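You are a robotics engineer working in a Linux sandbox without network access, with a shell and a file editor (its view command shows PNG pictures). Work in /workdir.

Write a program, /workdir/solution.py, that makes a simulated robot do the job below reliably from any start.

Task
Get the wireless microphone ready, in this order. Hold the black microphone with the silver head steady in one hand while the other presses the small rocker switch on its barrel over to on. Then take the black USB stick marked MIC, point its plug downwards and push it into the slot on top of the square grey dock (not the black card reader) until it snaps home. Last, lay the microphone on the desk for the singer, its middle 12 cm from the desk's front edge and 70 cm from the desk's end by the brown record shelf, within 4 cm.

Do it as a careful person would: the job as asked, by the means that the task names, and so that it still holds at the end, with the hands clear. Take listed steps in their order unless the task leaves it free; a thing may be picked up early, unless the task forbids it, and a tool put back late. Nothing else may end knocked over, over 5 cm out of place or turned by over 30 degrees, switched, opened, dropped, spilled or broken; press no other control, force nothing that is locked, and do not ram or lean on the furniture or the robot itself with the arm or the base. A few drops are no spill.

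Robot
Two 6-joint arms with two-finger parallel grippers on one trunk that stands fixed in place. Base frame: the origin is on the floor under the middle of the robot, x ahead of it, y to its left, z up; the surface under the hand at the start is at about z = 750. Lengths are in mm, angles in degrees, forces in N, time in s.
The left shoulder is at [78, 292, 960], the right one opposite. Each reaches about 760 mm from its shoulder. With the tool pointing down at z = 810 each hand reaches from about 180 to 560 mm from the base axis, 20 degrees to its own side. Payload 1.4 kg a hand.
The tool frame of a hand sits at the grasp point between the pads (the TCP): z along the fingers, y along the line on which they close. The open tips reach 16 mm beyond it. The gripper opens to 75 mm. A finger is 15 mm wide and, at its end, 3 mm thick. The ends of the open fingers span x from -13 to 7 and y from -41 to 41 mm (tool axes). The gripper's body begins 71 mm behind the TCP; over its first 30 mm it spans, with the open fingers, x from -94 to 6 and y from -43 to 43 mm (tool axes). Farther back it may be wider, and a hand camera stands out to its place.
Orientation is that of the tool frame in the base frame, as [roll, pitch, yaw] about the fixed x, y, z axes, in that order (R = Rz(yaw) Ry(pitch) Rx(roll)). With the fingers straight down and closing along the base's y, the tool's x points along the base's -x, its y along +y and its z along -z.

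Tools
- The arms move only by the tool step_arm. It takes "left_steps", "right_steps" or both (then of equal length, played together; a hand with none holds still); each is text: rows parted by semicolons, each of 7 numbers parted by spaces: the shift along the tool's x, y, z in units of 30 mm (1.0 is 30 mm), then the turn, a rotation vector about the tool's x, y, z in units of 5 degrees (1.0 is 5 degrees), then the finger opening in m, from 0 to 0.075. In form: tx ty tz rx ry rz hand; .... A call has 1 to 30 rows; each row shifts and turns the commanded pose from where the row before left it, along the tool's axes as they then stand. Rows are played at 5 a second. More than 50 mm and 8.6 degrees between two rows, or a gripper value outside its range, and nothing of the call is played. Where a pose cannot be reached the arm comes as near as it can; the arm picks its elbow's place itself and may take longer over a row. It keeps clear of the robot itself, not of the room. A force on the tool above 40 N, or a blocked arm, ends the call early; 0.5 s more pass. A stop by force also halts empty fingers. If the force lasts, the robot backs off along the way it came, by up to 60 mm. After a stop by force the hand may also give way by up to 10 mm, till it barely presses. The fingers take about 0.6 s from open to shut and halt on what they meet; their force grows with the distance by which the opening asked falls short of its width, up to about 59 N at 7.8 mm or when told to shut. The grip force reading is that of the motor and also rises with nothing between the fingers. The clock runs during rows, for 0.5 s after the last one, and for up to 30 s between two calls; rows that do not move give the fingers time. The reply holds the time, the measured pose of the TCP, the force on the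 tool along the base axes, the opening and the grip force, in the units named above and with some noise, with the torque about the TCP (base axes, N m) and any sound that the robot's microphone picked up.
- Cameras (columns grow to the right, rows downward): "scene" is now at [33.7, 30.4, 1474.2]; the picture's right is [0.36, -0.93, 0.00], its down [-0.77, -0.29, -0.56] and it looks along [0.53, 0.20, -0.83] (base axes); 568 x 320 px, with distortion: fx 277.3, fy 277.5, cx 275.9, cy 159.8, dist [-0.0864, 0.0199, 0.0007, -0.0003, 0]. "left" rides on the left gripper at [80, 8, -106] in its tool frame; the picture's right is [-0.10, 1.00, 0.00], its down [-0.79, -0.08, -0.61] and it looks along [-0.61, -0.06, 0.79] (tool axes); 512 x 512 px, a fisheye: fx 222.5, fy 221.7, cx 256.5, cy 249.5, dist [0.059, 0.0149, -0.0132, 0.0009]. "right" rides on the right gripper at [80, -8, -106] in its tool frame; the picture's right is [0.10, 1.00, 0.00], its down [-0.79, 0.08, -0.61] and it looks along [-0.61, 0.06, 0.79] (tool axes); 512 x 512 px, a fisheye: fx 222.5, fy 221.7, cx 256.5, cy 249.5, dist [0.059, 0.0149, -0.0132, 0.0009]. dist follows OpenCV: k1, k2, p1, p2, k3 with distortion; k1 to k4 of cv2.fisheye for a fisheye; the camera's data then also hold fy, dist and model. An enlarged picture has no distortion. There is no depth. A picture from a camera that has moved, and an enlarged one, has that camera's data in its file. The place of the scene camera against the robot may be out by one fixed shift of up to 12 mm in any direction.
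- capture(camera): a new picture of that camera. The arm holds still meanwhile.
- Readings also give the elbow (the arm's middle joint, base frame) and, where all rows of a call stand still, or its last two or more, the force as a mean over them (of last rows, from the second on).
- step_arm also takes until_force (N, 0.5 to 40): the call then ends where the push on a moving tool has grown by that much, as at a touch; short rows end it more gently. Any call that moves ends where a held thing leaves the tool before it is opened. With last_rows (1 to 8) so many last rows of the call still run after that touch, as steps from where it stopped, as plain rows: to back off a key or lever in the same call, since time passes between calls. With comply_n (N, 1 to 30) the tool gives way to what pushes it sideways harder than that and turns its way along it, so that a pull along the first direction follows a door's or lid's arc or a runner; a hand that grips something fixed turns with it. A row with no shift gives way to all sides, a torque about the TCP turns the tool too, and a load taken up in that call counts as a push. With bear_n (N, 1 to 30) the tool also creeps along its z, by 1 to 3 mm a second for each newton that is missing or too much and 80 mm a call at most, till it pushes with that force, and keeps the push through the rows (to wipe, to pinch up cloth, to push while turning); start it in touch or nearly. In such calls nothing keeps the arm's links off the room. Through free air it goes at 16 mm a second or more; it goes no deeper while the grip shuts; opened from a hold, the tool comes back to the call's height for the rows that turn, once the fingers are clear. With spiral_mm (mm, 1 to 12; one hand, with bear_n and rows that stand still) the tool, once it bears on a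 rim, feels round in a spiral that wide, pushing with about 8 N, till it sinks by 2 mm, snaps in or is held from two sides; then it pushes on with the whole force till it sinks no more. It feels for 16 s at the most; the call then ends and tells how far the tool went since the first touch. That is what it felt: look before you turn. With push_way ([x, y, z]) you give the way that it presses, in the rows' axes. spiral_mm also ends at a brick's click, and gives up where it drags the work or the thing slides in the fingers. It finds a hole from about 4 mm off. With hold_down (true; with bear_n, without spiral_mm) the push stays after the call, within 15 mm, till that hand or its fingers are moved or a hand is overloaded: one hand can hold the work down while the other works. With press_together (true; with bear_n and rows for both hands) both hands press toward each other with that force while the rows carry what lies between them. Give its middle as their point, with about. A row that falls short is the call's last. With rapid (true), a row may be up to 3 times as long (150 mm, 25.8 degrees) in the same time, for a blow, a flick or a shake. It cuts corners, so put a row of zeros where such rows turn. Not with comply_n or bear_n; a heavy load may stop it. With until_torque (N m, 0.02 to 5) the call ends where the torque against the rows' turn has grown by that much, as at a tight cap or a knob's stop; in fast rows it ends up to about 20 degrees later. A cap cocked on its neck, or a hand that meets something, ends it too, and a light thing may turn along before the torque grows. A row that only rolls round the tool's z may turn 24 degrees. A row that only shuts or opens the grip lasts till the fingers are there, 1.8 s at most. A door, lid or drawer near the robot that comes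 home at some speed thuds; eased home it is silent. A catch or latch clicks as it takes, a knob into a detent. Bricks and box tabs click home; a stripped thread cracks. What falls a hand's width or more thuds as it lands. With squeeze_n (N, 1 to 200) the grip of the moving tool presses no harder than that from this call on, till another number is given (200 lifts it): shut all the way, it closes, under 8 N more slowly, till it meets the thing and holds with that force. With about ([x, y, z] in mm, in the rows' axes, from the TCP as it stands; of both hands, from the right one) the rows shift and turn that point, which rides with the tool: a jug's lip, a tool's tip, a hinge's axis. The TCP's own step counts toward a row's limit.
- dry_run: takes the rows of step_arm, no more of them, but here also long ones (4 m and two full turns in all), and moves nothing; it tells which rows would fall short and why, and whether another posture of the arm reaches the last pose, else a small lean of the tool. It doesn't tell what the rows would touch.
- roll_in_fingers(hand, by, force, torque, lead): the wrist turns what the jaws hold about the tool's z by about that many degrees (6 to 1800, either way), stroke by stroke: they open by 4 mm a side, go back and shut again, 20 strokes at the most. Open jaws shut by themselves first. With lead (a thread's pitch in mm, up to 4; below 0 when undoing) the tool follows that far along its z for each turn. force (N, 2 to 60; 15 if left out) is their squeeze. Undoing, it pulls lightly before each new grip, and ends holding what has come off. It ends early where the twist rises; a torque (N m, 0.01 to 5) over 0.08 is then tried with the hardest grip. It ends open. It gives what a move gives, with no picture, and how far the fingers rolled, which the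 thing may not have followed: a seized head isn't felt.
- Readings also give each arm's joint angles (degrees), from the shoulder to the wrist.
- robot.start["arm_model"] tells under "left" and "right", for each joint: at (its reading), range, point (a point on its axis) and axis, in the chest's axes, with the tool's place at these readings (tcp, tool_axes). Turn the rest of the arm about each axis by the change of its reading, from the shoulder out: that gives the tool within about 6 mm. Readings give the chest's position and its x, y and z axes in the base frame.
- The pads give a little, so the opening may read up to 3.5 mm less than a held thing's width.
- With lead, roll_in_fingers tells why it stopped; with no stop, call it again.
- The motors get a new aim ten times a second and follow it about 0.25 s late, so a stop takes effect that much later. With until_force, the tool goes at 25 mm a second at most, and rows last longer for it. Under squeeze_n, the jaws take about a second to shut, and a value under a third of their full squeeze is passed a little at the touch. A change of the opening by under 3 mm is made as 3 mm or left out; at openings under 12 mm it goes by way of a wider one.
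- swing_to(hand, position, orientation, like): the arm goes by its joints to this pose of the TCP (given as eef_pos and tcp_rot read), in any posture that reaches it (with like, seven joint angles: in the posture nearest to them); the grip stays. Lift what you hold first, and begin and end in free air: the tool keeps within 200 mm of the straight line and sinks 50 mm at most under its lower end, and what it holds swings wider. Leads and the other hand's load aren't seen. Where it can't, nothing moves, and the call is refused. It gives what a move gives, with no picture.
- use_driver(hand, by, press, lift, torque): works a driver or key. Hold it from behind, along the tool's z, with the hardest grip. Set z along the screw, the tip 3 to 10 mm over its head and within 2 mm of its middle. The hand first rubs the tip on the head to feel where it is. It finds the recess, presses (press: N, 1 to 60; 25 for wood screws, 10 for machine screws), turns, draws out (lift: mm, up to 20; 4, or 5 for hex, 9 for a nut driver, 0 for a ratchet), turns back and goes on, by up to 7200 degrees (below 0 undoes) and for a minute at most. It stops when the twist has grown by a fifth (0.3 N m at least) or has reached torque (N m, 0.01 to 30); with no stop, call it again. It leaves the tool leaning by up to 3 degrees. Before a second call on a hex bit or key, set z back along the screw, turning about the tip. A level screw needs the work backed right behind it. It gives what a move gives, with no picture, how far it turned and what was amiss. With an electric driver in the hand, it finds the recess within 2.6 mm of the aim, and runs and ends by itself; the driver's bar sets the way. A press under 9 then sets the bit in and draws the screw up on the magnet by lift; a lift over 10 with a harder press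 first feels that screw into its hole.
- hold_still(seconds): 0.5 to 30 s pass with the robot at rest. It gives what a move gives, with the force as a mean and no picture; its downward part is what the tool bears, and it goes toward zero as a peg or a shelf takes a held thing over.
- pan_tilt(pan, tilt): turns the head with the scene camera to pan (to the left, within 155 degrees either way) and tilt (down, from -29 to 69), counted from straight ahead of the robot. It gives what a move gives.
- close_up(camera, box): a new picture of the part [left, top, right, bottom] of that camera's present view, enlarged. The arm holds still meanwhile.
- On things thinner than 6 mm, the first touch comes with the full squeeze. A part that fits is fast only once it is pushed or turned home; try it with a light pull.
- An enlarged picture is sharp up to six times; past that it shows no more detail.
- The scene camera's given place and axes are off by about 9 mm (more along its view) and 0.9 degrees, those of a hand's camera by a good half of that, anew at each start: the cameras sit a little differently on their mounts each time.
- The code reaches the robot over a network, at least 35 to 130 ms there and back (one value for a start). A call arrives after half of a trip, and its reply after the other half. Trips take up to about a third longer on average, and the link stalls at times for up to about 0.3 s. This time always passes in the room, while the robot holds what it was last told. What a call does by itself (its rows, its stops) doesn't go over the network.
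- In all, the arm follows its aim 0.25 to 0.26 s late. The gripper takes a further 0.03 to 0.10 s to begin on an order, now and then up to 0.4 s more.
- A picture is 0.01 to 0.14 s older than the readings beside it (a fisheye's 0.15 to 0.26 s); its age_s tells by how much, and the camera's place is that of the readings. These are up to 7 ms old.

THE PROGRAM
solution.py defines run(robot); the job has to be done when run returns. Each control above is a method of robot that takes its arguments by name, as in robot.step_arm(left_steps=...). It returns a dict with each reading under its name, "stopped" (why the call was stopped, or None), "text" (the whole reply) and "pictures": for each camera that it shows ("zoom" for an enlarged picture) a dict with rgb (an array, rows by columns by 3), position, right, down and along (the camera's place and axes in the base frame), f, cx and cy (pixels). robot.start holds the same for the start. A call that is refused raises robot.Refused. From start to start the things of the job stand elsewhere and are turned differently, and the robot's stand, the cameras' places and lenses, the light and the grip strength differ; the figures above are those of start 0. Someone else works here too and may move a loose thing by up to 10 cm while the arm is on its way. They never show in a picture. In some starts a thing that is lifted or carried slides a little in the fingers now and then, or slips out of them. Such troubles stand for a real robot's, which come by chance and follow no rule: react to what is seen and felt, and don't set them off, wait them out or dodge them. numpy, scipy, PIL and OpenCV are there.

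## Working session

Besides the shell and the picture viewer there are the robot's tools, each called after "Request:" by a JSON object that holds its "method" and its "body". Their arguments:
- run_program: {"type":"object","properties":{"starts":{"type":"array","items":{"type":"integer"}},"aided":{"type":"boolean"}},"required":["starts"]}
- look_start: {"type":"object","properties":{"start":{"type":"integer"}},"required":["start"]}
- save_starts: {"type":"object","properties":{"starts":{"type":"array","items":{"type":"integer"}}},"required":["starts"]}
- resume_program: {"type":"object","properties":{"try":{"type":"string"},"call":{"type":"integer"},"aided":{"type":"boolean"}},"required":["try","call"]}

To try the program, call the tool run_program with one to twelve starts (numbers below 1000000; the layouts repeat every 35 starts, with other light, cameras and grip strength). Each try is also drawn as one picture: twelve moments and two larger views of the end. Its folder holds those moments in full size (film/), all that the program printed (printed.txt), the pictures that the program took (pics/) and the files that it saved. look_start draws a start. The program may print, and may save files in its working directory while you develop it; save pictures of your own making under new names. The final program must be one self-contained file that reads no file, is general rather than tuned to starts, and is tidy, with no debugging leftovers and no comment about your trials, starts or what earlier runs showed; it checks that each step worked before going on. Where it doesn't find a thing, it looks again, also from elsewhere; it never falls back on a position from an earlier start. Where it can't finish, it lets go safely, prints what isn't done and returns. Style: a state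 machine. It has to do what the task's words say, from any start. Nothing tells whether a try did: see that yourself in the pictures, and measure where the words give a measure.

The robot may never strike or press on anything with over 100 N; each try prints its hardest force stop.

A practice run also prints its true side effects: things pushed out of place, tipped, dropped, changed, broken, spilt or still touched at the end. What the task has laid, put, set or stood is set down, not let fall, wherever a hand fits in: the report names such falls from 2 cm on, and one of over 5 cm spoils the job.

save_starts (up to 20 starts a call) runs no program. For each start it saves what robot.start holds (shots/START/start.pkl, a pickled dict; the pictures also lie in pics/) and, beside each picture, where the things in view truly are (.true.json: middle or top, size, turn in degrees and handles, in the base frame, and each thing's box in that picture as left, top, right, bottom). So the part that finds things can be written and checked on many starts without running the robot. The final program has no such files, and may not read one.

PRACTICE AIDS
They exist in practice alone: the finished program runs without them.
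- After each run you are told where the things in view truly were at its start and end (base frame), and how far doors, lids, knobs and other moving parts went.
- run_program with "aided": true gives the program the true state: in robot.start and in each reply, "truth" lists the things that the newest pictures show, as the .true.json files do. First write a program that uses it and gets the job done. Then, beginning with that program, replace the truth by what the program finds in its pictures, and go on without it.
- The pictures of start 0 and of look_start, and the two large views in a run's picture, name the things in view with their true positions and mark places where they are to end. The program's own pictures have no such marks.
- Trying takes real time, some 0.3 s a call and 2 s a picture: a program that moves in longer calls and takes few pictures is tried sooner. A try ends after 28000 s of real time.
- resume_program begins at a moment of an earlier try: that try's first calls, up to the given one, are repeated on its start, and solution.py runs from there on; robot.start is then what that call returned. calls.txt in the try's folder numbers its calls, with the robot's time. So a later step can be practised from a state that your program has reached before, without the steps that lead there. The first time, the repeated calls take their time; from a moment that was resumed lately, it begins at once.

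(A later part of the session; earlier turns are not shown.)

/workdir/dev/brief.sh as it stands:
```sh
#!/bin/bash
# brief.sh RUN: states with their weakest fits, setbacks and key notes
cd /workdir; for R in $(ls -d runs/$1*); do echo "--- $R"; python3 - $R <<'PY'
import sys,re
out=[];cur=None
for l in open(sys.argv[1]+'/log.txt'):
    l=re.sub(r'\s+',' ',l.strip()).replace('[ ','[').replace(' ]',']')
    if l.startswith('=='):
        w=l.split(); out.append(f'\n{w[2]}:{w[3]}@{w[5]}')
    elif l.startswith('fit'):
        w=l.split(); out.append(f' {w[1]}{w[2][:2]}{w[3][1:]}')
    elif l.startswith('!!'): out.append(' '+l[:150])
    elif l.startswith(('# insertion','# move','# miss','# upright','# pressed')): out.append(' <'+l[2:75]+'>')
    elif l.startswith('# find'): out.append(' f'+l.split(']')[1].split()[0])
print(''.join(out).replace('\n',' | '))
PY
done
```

```bash
cd /workdir && dev/brief.sh 039
```

```text
--- runs/039_start3
 | 0:clear_hands@0 | 1:survey@2 f0.0 f0.6 f0.48 f0.95 f0.56 f0.91 | 2:gauge_cameras@11 0ot.56 1ot.47 | 3:take_mic@19 2mi.56 3mi.49 | 4:offer_mic@34 4mi.86 5mi.88 6of.92 7on.62 | 5:press_switch@44 8mi.84 9of.80 10on.64 11mi.83 12of.87 13on.70 <pressed 3.8 true [457.0, -5.0, 789.0] tilt 100 roll -8 yaw -56 sw [448.0,> 14mi.54 15of.68 16on.65 | 6:press_switch@64 17mi.56 18of.76 19on.66 20mi.51 21of.68 22on.65 <pressed 3.0 true [458.0, -6.0, 789.0] tilt 100 roll -8 yaw -56 sw [450.0,> 23mi.57 24of.56 25on.83 | 7:return_mic@85 | 8:survey@102 f0.0 f0.59 f0.0 f0.94 f0.91 | 9:take_stick@110 <insertion 20.0 180 30 room 9.02439986665579> 26st.93 27st.93 | 10:hand_over@125 28st.98 30st.82 32st.57 !! hand_over: the right hand has missed the MIC stick | 11:recover@144 | 12:survey@155 f0.51 f0.59 f0.0 f0.95 f0.54 f0.9 | 13:take_stick@164 <insertion 20.0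 180 30 room 9.061705097903987> 34st.96 35st.95 | 14:hand_over@176 36st.98 !! hand_over: a move fell short: stopped in row 26 (right hand): the force on the tool passed its limit at 48 N (the readings are from after the stop) | 15:recover@181 | 16:survey@196 f0.0 f0.0 f0.48 f0.95 f0.9 | 17:take_stick@204 <insertion 20.0 180 30 room 8.395785691223578> 37st.96 38st.97 | 18:hand_over@216 39st.96 41st.51 !! hand_over: the right hand does not see the MIC stick where it should be | 19:recover@225 | 20:survey@242 f0.0 f0.59 f0.49 f0.95 f0.89 | 21:take_stick@250 <insertion 20.0 180 30 room 8.372271480694208> 42st.96 43st.96 | 22:hand_over@261 44st.62 46st.66 !! hand_over: a move fell short: stopped in row 4 (right hand): the force on the tool passed its limit at 41 N (the readings are from after the stop); | 23:recover@272 | 24:survey@290 f0.0 f0.59 f0.47 f0.95 f0.9 | 25:take_stick@298 <insertion 20.0 180 30 room 7.9108182817570265> <move stick 17.12735215390024 left (array([-24.9, 23.9, 0.]), array([0. , > 47st.93 48st.91 | 26:survey@322 f0.0 f0.57 f0.48 f0.94 f0.9 | 27:take_stick@330 <insertion 20.0 180 30 room 18.73591186721322> 49st.95 50st.96 | 28:hand_over@342 51st.97 53st.47 !! hand_over: the right hand does not see the MIC stick where it should be | 29:recover@351 | 30:survey@363 f0.0 f0.57 f0.48 f0.94 f0.91 | 31:take_stick@371 <insertion 20.0 180 30 room 18.890458612985245> 54st.95 55st.96 | 32:hand_over@386 56st.97 58st.65 60st.54 !! hand_over: the right hand has missed the MIC stick | 33:recover@406 | 34:survey@419 f0.0 f0.58 f0.0 f0.94 f0.51 f0.57 f0.53 f0.9 | 35:take_stick@430 <insertion 20.0 180 30 room 18.85419768239301> 62st.96 63st.95 | 36:hand_over@446 64st.97 66st.54 !! hand_over: the right hand does not see the MIC stick where it should be | 37:recover@455 |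 38:survey@469 f0.0 f0.57 f0.5 f0.94 f0.9 | 39:take_stick@477 <insertion 20.0 180 30 room 19.190932385679027> 67st.96 68st.96 | 40:hand_over@492 69st.96 71st.62 73st.55 !! hand_over: the right hand has missed the MIC stick | 41:recover@512 | 42:survey@526 f0.0 f0.61 f0.94 f0.89 | 43:take_stick@533 <insertion 20.0 180 30 room 19.432165190274077> 75st.96 76st.96 | 44:hand_over@545 77st.97 79st.64 81st.34 !! hand_over: the right hand does not see the MIC stick where it should be | 45:recover@560 | 46:survey@573 f0.0 f0.6 f0.49 f0.94 f0.57 f0.46 f0.9 | 47:take_stick@583 <insertion 20.0 180 30 room 20.00132350443381> 82st.95 83st.95 | 48:hand_over@597 84st.97 86st.51 !! hand_over: the right hand does not see the MIC stick where it should be | 49:recover@606 | 50:survey@619 f0.0 f0.58 f0.48 f0.95 f0.89 | 51:take_stick@627 <insertion 20.0 180 30 room 20.286617670000396> 87st.96 88st.96 | 52:hand_over@642 89st.97 91st.55 !! hand_over: the right hand does not see the MIC stick where it should be | 53:recover@651 | 54:survey@665 f0.0 f0.59 f0.48 f0.95 f0.9 | 55:take_stick@673 <insertion 20.0 180 30 room 21.19978910951087> 92st.96 93st.95 | 56:hand_over@685 94st.97 96st.68 98st.57 !! hand_over: the right hand has missed the MIC stick | 57:recover@705 | 58:survey@719 f0.0 f0.57 f0.0 f0.94 f0.89 | 59:take_stick@727 <insertion 20.0 180 30 room 22.0393157259948> 100st.95 101st.97 | 60:hand_over@742 102st.96 104st.57 106st.22 !! hand_over: the right hand does not see the MIC stick where it should be | 61:recover@757 | 62:give_up@770
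```

```bash
cd /workdir && wc -l src/* && cat dev/build.sh
```

```text
  160 src/p1_geometry.py
  227 src/p2_vision.py
  208 src/p3_things.py
  284 src/p4_arm.py
  176 src/p5_plans.py
  411 src/p6_job.py
 1466 total
#!/bin/bash
# build.sh [experiment.py] -> solution.py with debug hooks;  build.sh final -> tidy program; build.sh resume RUN N [experiment.py]
cd /workdir
if [ "$1" = final ]; then cat src/p*.py | grep -vE '^\s*(say|tr|peek)\(' > solution.py
elif [ "$1" = resume ]; then R=$(ls -d /workdir/runs/$2*|head -1); (cat src/p*.py ${4:+dev/$4}; echo "RESUME='$R/snap$3.pkl'"; cat dev/debug.py) > solution.py; basename $R; grep "== snap $3 " $R/log.txt
else cat src/p*.py ${1:+dev/$1} dev/debug.py > solution.py; fi
python3 -m py_compile solution.py
```

```bash
cd /workdir && cat src/p1*.py src/p4*.py
```

```text
import cv2
import numpy as np
from scipy.spatial.distance import cdist
from scipy.spatial.transform import Rotation

DESK = 750.0
AHEAD, LEFT, UP = np.eye(3)


# ---------------------------------------------------------------- geometry

def unit(v):
    return v / np.linalg.norm(v, axis=-1, keepdims=True)


def heading(degrees):
    return np.array([np.cos(np.radians(degrees)), np.sin(np.radians(degrees)), 0.0])


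def bearing(v):
    return np.degrees(np.arctan2(v[1], v[0]))


def turn(vector):
    return Rotation.from_rotvec(vector, degrees=True).as_matrix()


class Pose:
    """A rigid transform: place p (mm) and axes R (columns)."""

    def __init__(self, p=(0, 0, 0), R=np.eye(3)):
        self.p, self.R = np.array(p, float), np.array(R, float)

    def __matmul__(self, other):
        if isinstance(other, Pose):
            return Pose(self.p + self.R @ other.p, self.R @ other.R)
        return np.asarray(other, float) @ self.R.T + self.p

    def inv(self):
        return Pose(-self.R.T @ self.p, self.R.T)

    def moved(self, shift, by=None):
        """Shifted, and turned about its own origin (base axes; mm, degrees)."""
        return Pose(self.p + shift, self.R if by is None else turn(by) @ self.R)

    def way_to(self, other):
        """The shift and turn that lead to the other pose."""
        return other.p - self.p, Rotation.from_matrix(other.R @ self.R.T).as_rotvec(degrees=True)

    def gap_to(self, other):
        return tuple(np.linalg.norm(part) for part in self.way_to(other))

    def line_to(self, other, mm=30.0, degrees=6.0):
        """Even steps that end at the other pose."""
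        shift, by = self.way_to(other)
        count = int(max(np.linalg.norm(shift) / mm, np.linalg.norm(by) / degrees)) + 1
        return [self.moved(shift * k / count, by * k / count) for k in range(1, count + 1)]


def flat(place, yaw):
    return Pose(place, turn(yaw * UP))


def leaning(way, side, lean, point, place):
    """A tool that points along way, leant toward side (its camera's side), with one of its points at a place."""
    c, s = np.cos(np.radians(lean)), np.sin(np.radians(lean))
    x, z = side * c + way * s, way * c - side * s
    R = np.column_stack([x, np.cross(z, x), z])
    return Pose(place - R @ point, R)


# ---------------------------------------------------------------- the arms' build

SHOULDERS = {"left": np.array([60.0, 300.0, 960.0]), "right": np.array([60.0, -300.0, 960.0])}
JOINT_LOW, JOINT_HIGH = np.array([-148, -88, 12, -88, -88, -118]), np.array([173, 118, 175, 88, 88, 118])
UPPER_ARM, FOREARM, FOREARM_BEND, WRIST_LINK = 264.0, np.hypot(245, 60), np.arctan2(60, 245), 74.1
STIFFNESS = np.array([80, 80, 80, 10, 10, 10]) * 1000 * np.radians(1) ** 2  # N mm for each square degree
FRICTION = np.array([0.12, 0.75, 0.25, 0.2, 0.2, 0.3])  # degrees that a joint trails before it moves
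WRIST = np.array([-44.0, 0.0, -166.3])
LENS = np.array([80.0, 0.0, -106.0])
TIP, FINGER_END, HEEL = np.array([[1.0, 0.0, 16.0], [-3.5, 0.0, 16.3], [-10.8, 0.0, 16.8]])


def joints_for(side, tool):
    """Joint angles for a tool pose, or None out of reach."""
    x, z, wrist = tool.R[:, 0], tool.R[:, 2], tool @ WRIST - SHOULDERS[side]
    out = heading(bearing(wrist))
    across = np.array([-out[1], out[0], 0.0])
    pitch = np.arctan2(z[2], z @ out)
    far, high = wrist @ out - 20 - WRIST_LINK * np.cos(pitch), wrist[2] - WRIST_LINK * np.sin(pitch)
    span = np.hypot(far, high)
    if not 60 < span < UPPER_ARM + FOREARM:
        return None
    upper = np.arctan2(high, far) + np.arccos((UPPER_ARM ** 2 + span ** 2 - FOREARM ** 2) / (2 * UPPER_ARM * span))
    elbow = np.arccos((span ** 2 - UPPER_ARM ** 2 - FOREARM ** 2) / (2 * UPPER_ARM * FOREARM)) + FOREARM_BEND
    bend = (upper - elbow - pitch + np.pi) % (2 * np.pi) - np.pi
    roll = np.arctan2(x @ across, tool.R[:, 1] @ across)
    return np.degrees([np.arctan2(out[1], out[0]), np.pi / 2 - upper, elbow, bend, np.arcsin(z @ across), roll])


def tool_at(side, joints):
    """The tool pose for joint angles."""
    swing, lift, elbow, bend, yaw, roll = joints
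    pose = flat(SHOULDERS[side], swing) @ Pose(20 * AHEAD, turn(lift * LEFT))
    pose = pose @ Pose(UPPER_ARM * UP, turn(elbow * LEFT)) @ Pose((-60, 0, 245), turn(bend * LEFT))
    return pose @ Pose(WRIST_LINK * UP, turn(-yaw * AHEAD) @ turn(roll * UP)) @ Pose(-WRIST)


def levers(side, joints, point):
    """How far a point of the tool goes for a degree of each joint."""
    place = tool_at(side, joints) @ point
    return np.array([(tool_at(side, joints + nudge) @ point - place) / 0.01 for nudge in 0.01 * np.eye(6)])


def slack(side, *tools):
    """How many degrees the nearest joint stays from its end in these poses, with 3 mm of spare reach as one degree."""
    least = 90.0
    for tool in tools:
        joints = joints_for(side, tool)
        if joints is None:
            return -90.0
        spare = (UPPER_ARM + FOREARM) * (1 - np.cos((np.radians(joints[2]) - FOREARM_BEND) / 2))
        least = min(least, (joints - JOINT_LOW).min(), (JOINT_HIGH - joints).min(), spare / 3)
    return least


class Balls:
    """A body as a set of spheres, for clearances."""

    def __init__(self, centres=np.zeros((0, 3)), radii=np.zeros(0)):
        self.centres, self.radii = centres, radii

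    @staticmethod
    def along(*chains):
        """From chains (first ball, last ball, count), each ball as x, y, z, radius."""
        rows = np.vstack([np.linspace(first, last, count) for first, last, count in chains])
        return Balls(rows[:, :3], rows[:, 3])

    def at(self, pose):
        return Balls(pose @ self.centres, self.radii)

    def __add__(self, other):
        return Balls(np.vstack([self.centres, other.centres]), np.append(self.radii, other.radii))

    def gap(self, other):
        return (cdist(self.centres, other.centres) - self.radii[:, None] - other.radii).min(initial=999.0)

    def height(self):
        return (self.centres[:, 2] - self.radii).min() - DESK


def hand_body(opening):
    """The gripper with its camera and wrist, without the last 25 mm of the fingers."""
    chains = [((-44, 0, -105, 42), (-44, 0, -150, 34), 3), ((-44, 0, -180, 52), (-44, 0, -200, 52), 2),
              ((-10, 0, -115, 7), (70, 0, -115, 7), 8), ((88, -8, -116, 18), (88, 8, -116, 18), 2)]
    for sign in (-1, 1):
        near, far = sign * (opening / 2 + 4), sign * (opening / 2 + 13)
        chains += [((-4, near, -10, 5), (-7, far, -66, 14), 6), ((-26, near, -10, 5), (-68, far, -64, 13), 7),
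                   ((-7, far, -70, 14), (-82, far, -70, 14), 6), ((-7, sign * 31, -80, 14), (-82, sign * 31, -80, 14), 6)]
    return Balls.along(*chains)


# ---------------------------------------------------------------- moving and looking

class Setback(Exception):
    """A step did not work out."""


class Thing:
    """Something of the job. Its place is where it lies, or where it lay before a hand took it."""

    def __init__(self, name, shape, body):
        self.name, self.shape, self.body = name, shape, body
        self.place = self.holder = None

    @property
    def landmarks(self):
        """The points that a picture of it should take in: those of its fitted parts that no fingers hide."""
        points = np.vstack([points for points, tone in self.shape.solids if tone])
        return np.maximum(points, -45) if self.holder else points

    @property
    def pose(self):
        return self.holder.pose @ self.holder.hold if self.holder else self.place

    def balls(self):
        return self.body.at(self.pose) if self.pose else Balls()


class Link:
    """The robot, with its newest readings."""

    def __init__(self, robot):
        self.robot, self.readings, self.sounds = robot, robot.start, ""

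    def call(self, control, **arguments):
        try:
            reply = getattr(self.robot, control)(**arguments)
        except self.robot.Refused as refusal:
            raise Setback(f"{control} was refused: {refusal}") from refusal
        if "left_eef_pos" in reply:
            self.readings = reply
        self.sounds += " ".join(line for line in reply["text"].splitlines() if line.startswith("heard"))
        return reply

    def play(self, moves, **options):
        """Leads each of these arms through its aims, all at the same time."""
        rows = {arm: arm.rows(aims) for arm, aims in moves.items()}
        count = max(map(len, rows.values()))
        rows = {arm.side + "_steps": own + arm.rows([arm.aim] * (count - len(own))) for arm, own in rows.items()}
        for first in range(0, count, 30):
            reply = self.call("step_arm", **{key: ";".join(own[first:first + 30]) for key, own in rows.items()}, **options)
            if reply["stopped"] or "as far as the arm can" in reply["text"]:
                for arm in moves:
                    arm.aim = arm.reading
                raise Setback(f"a move fell short: {reply['stopped'] or 'out of reach'}")

    def enlarge(self, camera, whole, points, margin):
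        """An enlarged picture of points, with a margin (mm); whole is that camera's full view."""
        uv = whole.project((points[:, None] + margin * np.vstack([np.eye(3), -np.eye(3)])).reshape(-1, 3))
        size = np.array(whole.grey.shape[::-1])
        half = np.clip(np.ptp(uv, axis=0) / 2, size / 12, size / 3)
        middle = np.clip((uv.min(axis=0) + uv.max(axis=0)) / 2, half, size - half)
        box = [int(edge) for edge in (*(middle - half), *(middle + half))]
        return self.call("close_up", camera=camera, box=box)["pictures"]["zoom"]


def finger_outlines(opening, whole=False):
    corners = np.array([(1, 7.2, -9), (1, 2.7, 16), (1, 0, 16), (-10.8, 0, 16.8), (-40.4, 0, -22)])
    if whole:
        corners = np.vstack([corners, [(6, 0, -70), (6, 30, -65), (-80, 0, -70), (-80, 30, -65)]])
    return [(corners + [0, opening / 2, 0]) * [1, sign, 1] for sign in (-1, 1)]


class Arm:
    """One arm. Its readings are off by a shift and a turn, which each sight of a known thing measures anew."""

    def __init__(self, link, side):
        self.link, self.side = link, side
        self.view = View(link.readings["pictures"][side], self.reading.inv())
        self.shift, self.turn = np.zeros(3), np.zeros(3)
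        self.lens_shift = None
        self.aim, self.asked_opening = self.reading, 75.0
        self.way, self.lead = np.zeros(6), np.zeros(6)
        self.thing = self.hold = self.grip = None

    @property
    def reading(self):
        angles = Rotation.from_euler("xyz", self.link.readings[self.side + "_tcp_rot"], degrees=True)
        return Pose(self.link.readings[self.side + "_eef_pos"], angles.as_matrix())

    @property
    def pose(self):
        return self.reading.moved(self.shift, self.turn)

    @property
    def opening(self):
        return self.link.readings[self.side + "_opening"]

    @property
    def loaded(self):
        return self.thing is not None and self.thing.shape is MIC

    def joints(self, pose=None):
        """The joint angles as they read now, or as they will read in a pose."""
        joints = joints_for(self.side, self.reading if pose is None else pose.moved(-self.shift, -self.turn))
        if joints is None:
            raise Setback(f"the {self.side} arm cannot reach that far")
        return joints

    def pose_at(self, joints):
        return tool_at(self.side, joints).moved(self.shift, self.turn)

    def balls(self):
        return hand_body(self.opening).at(self.pose)

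    def take(self, thing):
        """The pads have centred the thing and laid it along them. The grip stays as taken, the hold as last seen."""
        hold = self.pose.inv() @ thing.pose
        along = hold.R[:, 0]
        self.hold = self.grip = hold.moved(-hold.p * LEFT, np.degrees(np.cross(along, unit(along * [1, 0, 1]))))
        self.thing, thing.holder = thing, self

    def release(self, opening):
        if self.thing and self.thing.holder is self:
            self.thing.holder = None
        self.thing = None
        self.fingers(opening)

    def forget_bearings(self):
        self.shift, self.turn = np.zeros(3), np.zeros(3)

    def rows(self, aims):
        """The rows that lead through these aims."""
        rows = []
        for goal in aims:
            for aim in self.aim.line_to(goal, 48, 8.3):
                shift, by = self.aim.way_to(aim)
                numbers = (*(shift @ self.aim.R / 30), *(by @ self.aim.R / 5), self.asked_opening / 1000)
                rows.append(" ".join(f"{number:.5f}" for number in numbers))
                self.aim = aim
        return rows

    def send(self, aims, **options):
        self.link.play({self: aims}, **options)

    def push(self, point, force):
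        """By how much the soft joints' aims must lead to press with a force at a point of the tool."""
        return levers(self.side, self.joints(), point) @ force / STIFFNESS

    def follow(self, route, pushes=None):
        """Goes through joint angles, one set a row. Each joint's aim leads by its friction, by what it has lacked and by
        its share of a push."""
        aims, last = [], self.joints()
        for joints, push in zip(route, pushes or [0] * len(route)):
            moving = np.abs(joints - last) > FRICTION / 4
            self.way, last = np.where(moving, np.sign(joints - last), self.way), np.where(moving, joints, last)
            aim = joints + FRICTION * self.way + self.lead + push
            aims.append(tool_at(self.side, np.clip(aim, JOINT_LOW - 8 * np.eye(6)[2], JOINT_HIGH)))
        self.send(aims + aims[-1:] * (1 if pushes else 2))

    def learn(self, joints):
        """Adds to the lead of the joints that have stopped short of these angles."""
        miss = joints - self.joints()
        most = np.array([0.5, 2, 2, 6, 6, 3]) * (1 if self.loaded else 0.4)
        self.lead = np.clip(self.lead + 0.7 * np.clip(miss, -2, 2) * (miss * self.way > 0), -most, most)

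    def move(self, goal, step=15.0, within=4.0, tries=4):
        """In a straight line, with corrections till the fingertips are that near their place."""
        for attempt in range(tries):
            if attempt:
                self.learn(self.joints(goal))
            self.follow([self.joints(pose) for pose in self.pose.line_to(goal, step)])
            miss = np.linalg.norm(self.pose @ TIP - goal @ TIP)
            if miss < within:
                break
        if miss > 35:
            raise Setback(f"the {self.side} hand does not get where it is sent")

    def relax(self):
        """Puts each joint's aim in the middle of its friction."""
        self.way[:] = 0
        self.follow([self.joints()])

    def nudge(self, point, shift):
        """Moves a point of the tool a little with the light joints. The aim is only shifted, as turns come in coarse
        steps; the shoulder's share of that is lost in its friction."""
        joints, light = self.joints(), [0, 2, 3]
        change = np.zeros(6)
        change[light] = np.linalg.solve(levers(self.side, joints, point)[light].T, shift)
        way = np.where(np.abs(change) > FRICTION / 8, np.sign(change), self.way)
        change += 0.8 * FRICTION * (way - self.way)
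        change[1], self.way = -change[2] - change[3], way
        self.send([self.aim.moved(change @ levers(self.side, joints, WRIST))] * 2)

    def trim(self, point, place, within, tries=8):
        """Brings a point of the tool the last millimetres to its place."""
        for _ in range(tries):
            miss = place - self.pose @ point
            if np.linalg.norm(miss * [1, 1, 0.4]) < within:
                break
            self.nudge(point, 0.8 * miss)

    def touch_down(self, goal):
        """Comes to a pose at the desk by way of a light touch, which tells the true height."""
        self.follow([self.joints(goal.moved(height * UP)) for height in range(12, -12, -3)])
        self.relax()
        height = (self.pose @ [TIP, HEEL])[:, 2].min() - DESK
        if height > 22:
            raise Setback(f"the {self.side} hand has met something above the desk")
        self.shift[2] -= height
        self.trim(TIP, goal @ TIP, 1.2, tries=4)

    def travel(self, goal, obstacles):
        """By the joints, in an arch as high as the obstacles ask."""
        first, last = self.joints(), self.joints(goal)
        self.lead *= self.loaded
        body = hand_body(self.opening) + Balls(TIP[None], np.array([8.0]))
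        if self.thing:
            body += self.thing.body.at(self.hold)

        def room(pose):
            return min(body.at(pose).gap(obstacles), body.at(pose).height())

        routes, wanted = [], min(40, room(self.pose) - 3, room(goal) - 3)
        count = 4 + int(max(np.abs(last - first).max() / 6, self.pose.gap_to(goal)[0] / (16 if self.thing else 30)))
        for arch in (0, 3, 6, 10, 15, 22):
            route = [first + (last - first) * s - np.eye(6)[1] * arch * min(1, 4 * s, 4 - 4 * s)
                     for s in np.linspace(0, 1, count + 1)[1:]]
            routes.append((min(room(self.pose_at(joints)) for joints in route), -arch, route))
            if routes[-1][0] >= wanted:
                break
        self.follow(max(routes)[2])
        if self.pose.gap_to(goal)[0] > 6:
            self.move(goal)

    def fingers(self, opening, **options):
        self.asked_opening = opening
        self.send([self.aim] * 5, **options)

    def look(self, points, margin):
        """An enlarged picture of the points, from the hand as it is believed to stand."""
        picture = self.link.enlarge(self.side, self.view, self.pose.inv() @ points, margin)
        return View(picture, self.pose @ Pose(np.zeros(3) if self.lens_shift is None else self.lens_shift) @ self.reading.inv())

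    def covers(self):
        """What the fingers and the thing in them hide."""
        held = [self.thing.pose @ points for points, _ in self.thing.shape.solids] if self.thing else []
        return [self.pose @ points for points in finger_outlines(self.opening, whole=True)] + held

    def gauge_camera(self):
        """Finds where the camera sits against the open fingers, which must have the bright desk behind them."""
        self.link.call("hold_still", seconds=0.5)
        outlines = finger_outlines(self.opening)
        view = self.look(self.pose @ np.vstack([points[:4] for points in outlines]), 14)
        seen, score = locate(view, Shape([(points, DARK) for points in outlines]), self.pose, (4, 4, 4, 0.4, 0.4, 0.4), 12, tries=4)
        if score > 0.45:
            self.lens_shift = (0 if self.lens_shift is None else self.lens_shift) + TIP - self.pose.inv() @ (seen @ TIP)

    def adopt(self, seen, believed):
        """Puts the difference between a thing as seen and as believed down to the arm's readings."""
        self.shift, self.turn = self.reading.way_to(believed @ seen.inv() @ self.pose)

    def observe(self, thing, doubt, twist, covers):
        """Where a thing is seen that is within doubt (mm) and about twist (degrees) of where it is believed to be."""
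        self.link.call("hold_still", seconds=0.5)
        shape, holder = DOCK_CLOSE if thing.shape is DOCK and doubt < 30 else thing.shape, thing.holder
        if holder and holder is not self:
            fingers = [(holder.hold.inv() @ points, None) for points in finger_outlines(holder.opening, whole=True)]
            shape = Shape(shape.solids + fingers, shape.marks)
        view = self.look(thing.pose @ thing.landmarks, 12 + doubt)
        spread = (*[doubt / 3] * 3, 0.1 if thing.shape is MIC else twist, twist, twist)
        seen, score = locate(view, shape, thing.pose, spread, doubt, covers)
        if score < (0.55 if doubt > 30 else 0.35):
            raise Setback(f"the {self.side} hand does not see the {thing.name} where it should be")
        return seen

    def sight(self, thing, doubt, twist):
        """Takes the arm's bearings from a thing."""
        self.adopt(self.observe(thing, doubt, twist, self.covers()), thing.pose)

    def gauge_hold(self, doubt):
        """Finds how the thing sits in the fingers."""
        self.hold = self.pose.inv() @ self.observe(self.thing, doubt, 0.7 * doubt, self.covers()[:2])
```

```bash
cd /workdir && cat src/p5*.py
```

```text
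# ---------------------------------------------------------------- choosing poses

SINGERS_PLACE = np.array([700.0, 120.0, 0.0])  # from the desk's corner by the shelf
WAITING_PLACE = np.array([790.0, 110.0, 45.0])
PARKED = {side: leaning(-UP, -AHEAD, 0, np.zeros(3), np.array(place))
          for side, place in (("left", (250, 470, 1030)), ("right", (230, -500, 1030)))}


def optimise(merit, low, high, draws=250):
    """The values between low and high with the best merit, by random draws that close in; and that merit."""
    dice = np.random.default_rng(0)
    low, high = np.array(low, float), np.array(high, float)
    best, top = None, -np.inf
    for width, count in ((None, draws), (0.25, 80), (0.1, 80), (0.04, 60)):
        for _ in range(count):
            values = np.clip(dice.normal(best, width * (high - low)), low, high) if width else dice.uniform(low, high)
            value = merit(*values)
            if value > top:
                best, top = values, value
    return best, top


def mic_grip(lean):
    """The tool across the barrel's tail and leant toward it, with the tips below the axis."""
    return leaning(-UP, -AHEAD, lean, TIP, np.array([-76.0, 0, -13.5]))


def lifted(mic):
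    """Just off the desk; the head is held higher, as it sags."""
    return mic.moved(40 * UP, -8 * np.cross(UP, mic.R[:, 0]))


def plan_rest(thing, obstacles):
    """A place near a thing's own with room to lay it down."""
    places = [thing.place.moved((x, y, 0)) for x in range(-30, 31, 10) for y in range(-30, 31, 10)]
    return max(places, key=lambda place: min(thing.body.at(place).gap(obstacles), 25) - thing.place.gap_to(place)[0] / 4)


def plan_laying(mic, grip, place, desk, obstacles):
    """How the microphone is best turned at a place."""

    def laid(yaw):
        return mic.moved((place - mic.p) * [1, 1, 0], yaw * UP)

    def merit(yaw):
        body = MIC_BODY.at(laid(yaw))
        room = min(room_for("left", 60, obstacles, laid(yaw) @ grip.inv()), body.gap(obstacles), desk.margin(body.centres).min())
        return min(room, 20) - abs(yaw) / 20

    return laid(max(range(-60, 91, 5), key=merit))


def plan_press(mic, hold, desk, obstacles):
    """Where the left hand offers the microphone, and the right hand's pose on the end of its switch."""
    left, right = hand_body(32).at(hold.inv()), hand_body(0)

    def poses(x, y, yaw, roll, side, lean):
        offered = mic.moved((x, y, 0), yaw * UP) @ Pose(R=turn((roll - roll_of(mic)) * AHEAD))
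        offered = lifted(offered)
        return offered, leaning(-UP, heading(side), lean, FINGER_END, offered @ PRESS_POINT)

    def merit(x, y, yaw, roll, side, lean):
        offered, tool = poses(x, y, yaw, roll, side, lean)
        reach = min(slack("left", offered @ hold.inv()), slack("right", tool, tool.moved(60 * UP)))
        if reach < 0:
            return reach - 100
        body = MIC_BODY.at(offered)
        way = body + MIC_BODY.at(mic.line_to(offered, np.hypot(x, y) / 1.9 + 1, 90)[0])
        room = min(reach, left.at(offered).gap(right.at(tool)) / 1.5, right.at(tool).gap(obstacles), left.at(offered).height(),
                   way.gap(obstacles) + 15 - min(5, MIC_BODY.at(mic).gap(obstacles)), desk.margin(body.centres).min())
        across = abs(tool.R[:, 1] @ offered.R[:, 0])
        backdrop = body.at(Pose(40 * unit(offered.p - tool @ LENS))).gap(obstacles)
        return min(room, 14) + min(backdrop, 15) / 5 + 10 * across - np.hypot(x, y) / 60 - abs(yaw) / 20 - abs(roll) / 10 - abs(lean - 20) / 4

    return poses(*optimise(merit, (-200, -200, -35, -25, -200, 0), (80, 80, 35, 25, -60, 52), 600)[0])


SEATED = Pose(15 * UP, np.column_stack([-UP, -AHEAD, LEFT]))  # the stick in the dock
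PLUG = 27 * AHEAD
PAD = np.array([-8.0, 0.0, 12.0])
STEEP = 55  # the least lean at which a hand that points along the stick can take it off the desk


def tail_grip(side, lean):
    """The tool on the stick's tail, pointing to the plug and leant toward the side that a roll would turn up."""
    return Pose(R=turn(-side * AHEAD)) @ leaning(AHEAD, UP, lean, PAD, np.array([-13.0, 0, 0]))


def desk_grip(roll, camera, lean, along):
    """The tool across the stick as it lies, with its camera toward the plug (+1) or the tail (-1)."""
    low = 9.5 if roll % 180 else 4.5
    grip = leaning(-UP, camera * AHEAD, lean, TIP, np.array([along, 0, -low]))
    return Pose(R=turn(-roll * AHEAD)) @ grip.moved(max(0.0, -low - (grip @ HEEL)[2]) * UP)


def room_for(side, opening, obstacles, tool, lift=70):
    """The least of the joints' slack and the hand's clearances, at a pose and above it."""
    reach = slack(side, tool, tool.moved(lift * UP))
    if reach < 0:
        return reach - 100
    hand = hand_body(opening).at(tool)
    return min(reach, hand.gap(obstacles), hand.height() + 12)


CORNERS = [np.array([x, y, 0.0]) for x in (-1, 1) for y in (-1, 1)]


def entering(corner, share, plug):
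    """The stick with its plug at a place on the dock, tipped by a share of the tilt that makes a corner of the plug lead."""
    R = turn(np.cross(UP, corner) * 14 * share) @ SEATED.R
    return Pose(plug - R @ PLUG, R)


def corner_room(dock, corner, grip, obstacles):
    """The room for the right hand while this corner leads; its camera has to look down on the dock."""
    tool = entering(corner, 1, 0 * UP) @ grip
    return min(room_for("right", 20, obstacles, dock @ tool, 15), ((tool @ LENS)[2] - 25) / 2)


def plan_corners(dock, hold, obstacles):
    """The corners that can lead, best first: the arm drags the plug more surely away from its shoulder."""
    outward = heading(bearing(dock.p - SHOULDERS["right"]))
    rooms = [(corner_room(dock, corner, hold.inv(), obstacles), corner) for corner in CORNERS]
    rooms.sort(key=lambda item: -min(item[0], 8) - 2 * outward @ dock.R @ item[1])
    return [corner for room, corner in rooms if room >= min(5, rooms[0][0])]


def plan_insertion(dock, obstacles, up):
    """For each side of the stick, the right hand's best lean toward it, best first. The side that is up is taken
    straight off the desk."""
    plans = []
    for side in (0, 90, 180, -90):
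        for lean in (STEEP,) if side == up else range(20, 56, 5):
            grip = tail_grip(side, lean)
            tipped = max(corner_room(dock, corner, grip, obstacles) for corner in CORNERS)
            room = min(room_for("right", 20, obstacles, dock @ SEATED @ grip, 60), tipped + 2)
            plans.append((min(room, 20) - abs(lean - 30) / 4, side, lean))
    return sorted(plans, reverse=True)


def plan_handover(left_grip, right_grip, desk, obstacles):
    """Where the left hand offers the stick to the right one."""
    left, right = hand_body(20).at(left_grip), hand_body(40).at(right_grip)
    hands = left + right + right.at(Pose(-45 * right_grip.R[:, 2])) + STICK_BODY

    def offered(x, y, height, yaw, pitch, roll):
        return flat((x, y, DESK + height), yaw) @ Pose(R=turn(pitch * LEFT) @ turn(roll * AHEAD))

    def merit(*values):
        stick = offered(*values)
        tool = stick @ right_grip
        reach = min(slack("left", stick @ left_grip), slack("right", tool, tool.moved(-45 * tool.R[:, 2])))
        if reach < 0:
            return reach - 100
        body = hands.at(stick)
        return min(reach, body.gap(obstacles) - 10, body.height() - 5, desk.margin(stick.p) / 3, 20) - values[2] / 20

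    return offered(*optimise(merit, (300, -150, 25, -30, 0, -60), (500, 100, 110, 130, 75, 60), 1500)[0])


def plan_move(stick, side, grip, wanted, desk, obstacles):
    """Where one hand should lay the stick for a wanted (side, grip) to take it; and the room that this leaves."""

    def laid(x, y, yaw):
        return stick_lying((x, y), yaw, round(roll_of(stick) / 90) * 90)

    def merit(*values):
        pose = laid(*values)
        room = min(room_for(side, 40, obstacles, pose @ grip), room_for(wanted[0], 40, obstacles, pose @ wanted[1]),
                   STICK_BODY.at(pose).gap(obstacles) - 20, desk.margin(pose.p) - 50)
        return min(room, 18) - np.dot(stick.gap_to(pose), (1 / 40, 1 / 30))

    values, top = optimise(merit, (*(stick.p[:2] - 200), -180), (*(stick.p[:2] + 200), 180), 800)
    return top, laid(*values)
```

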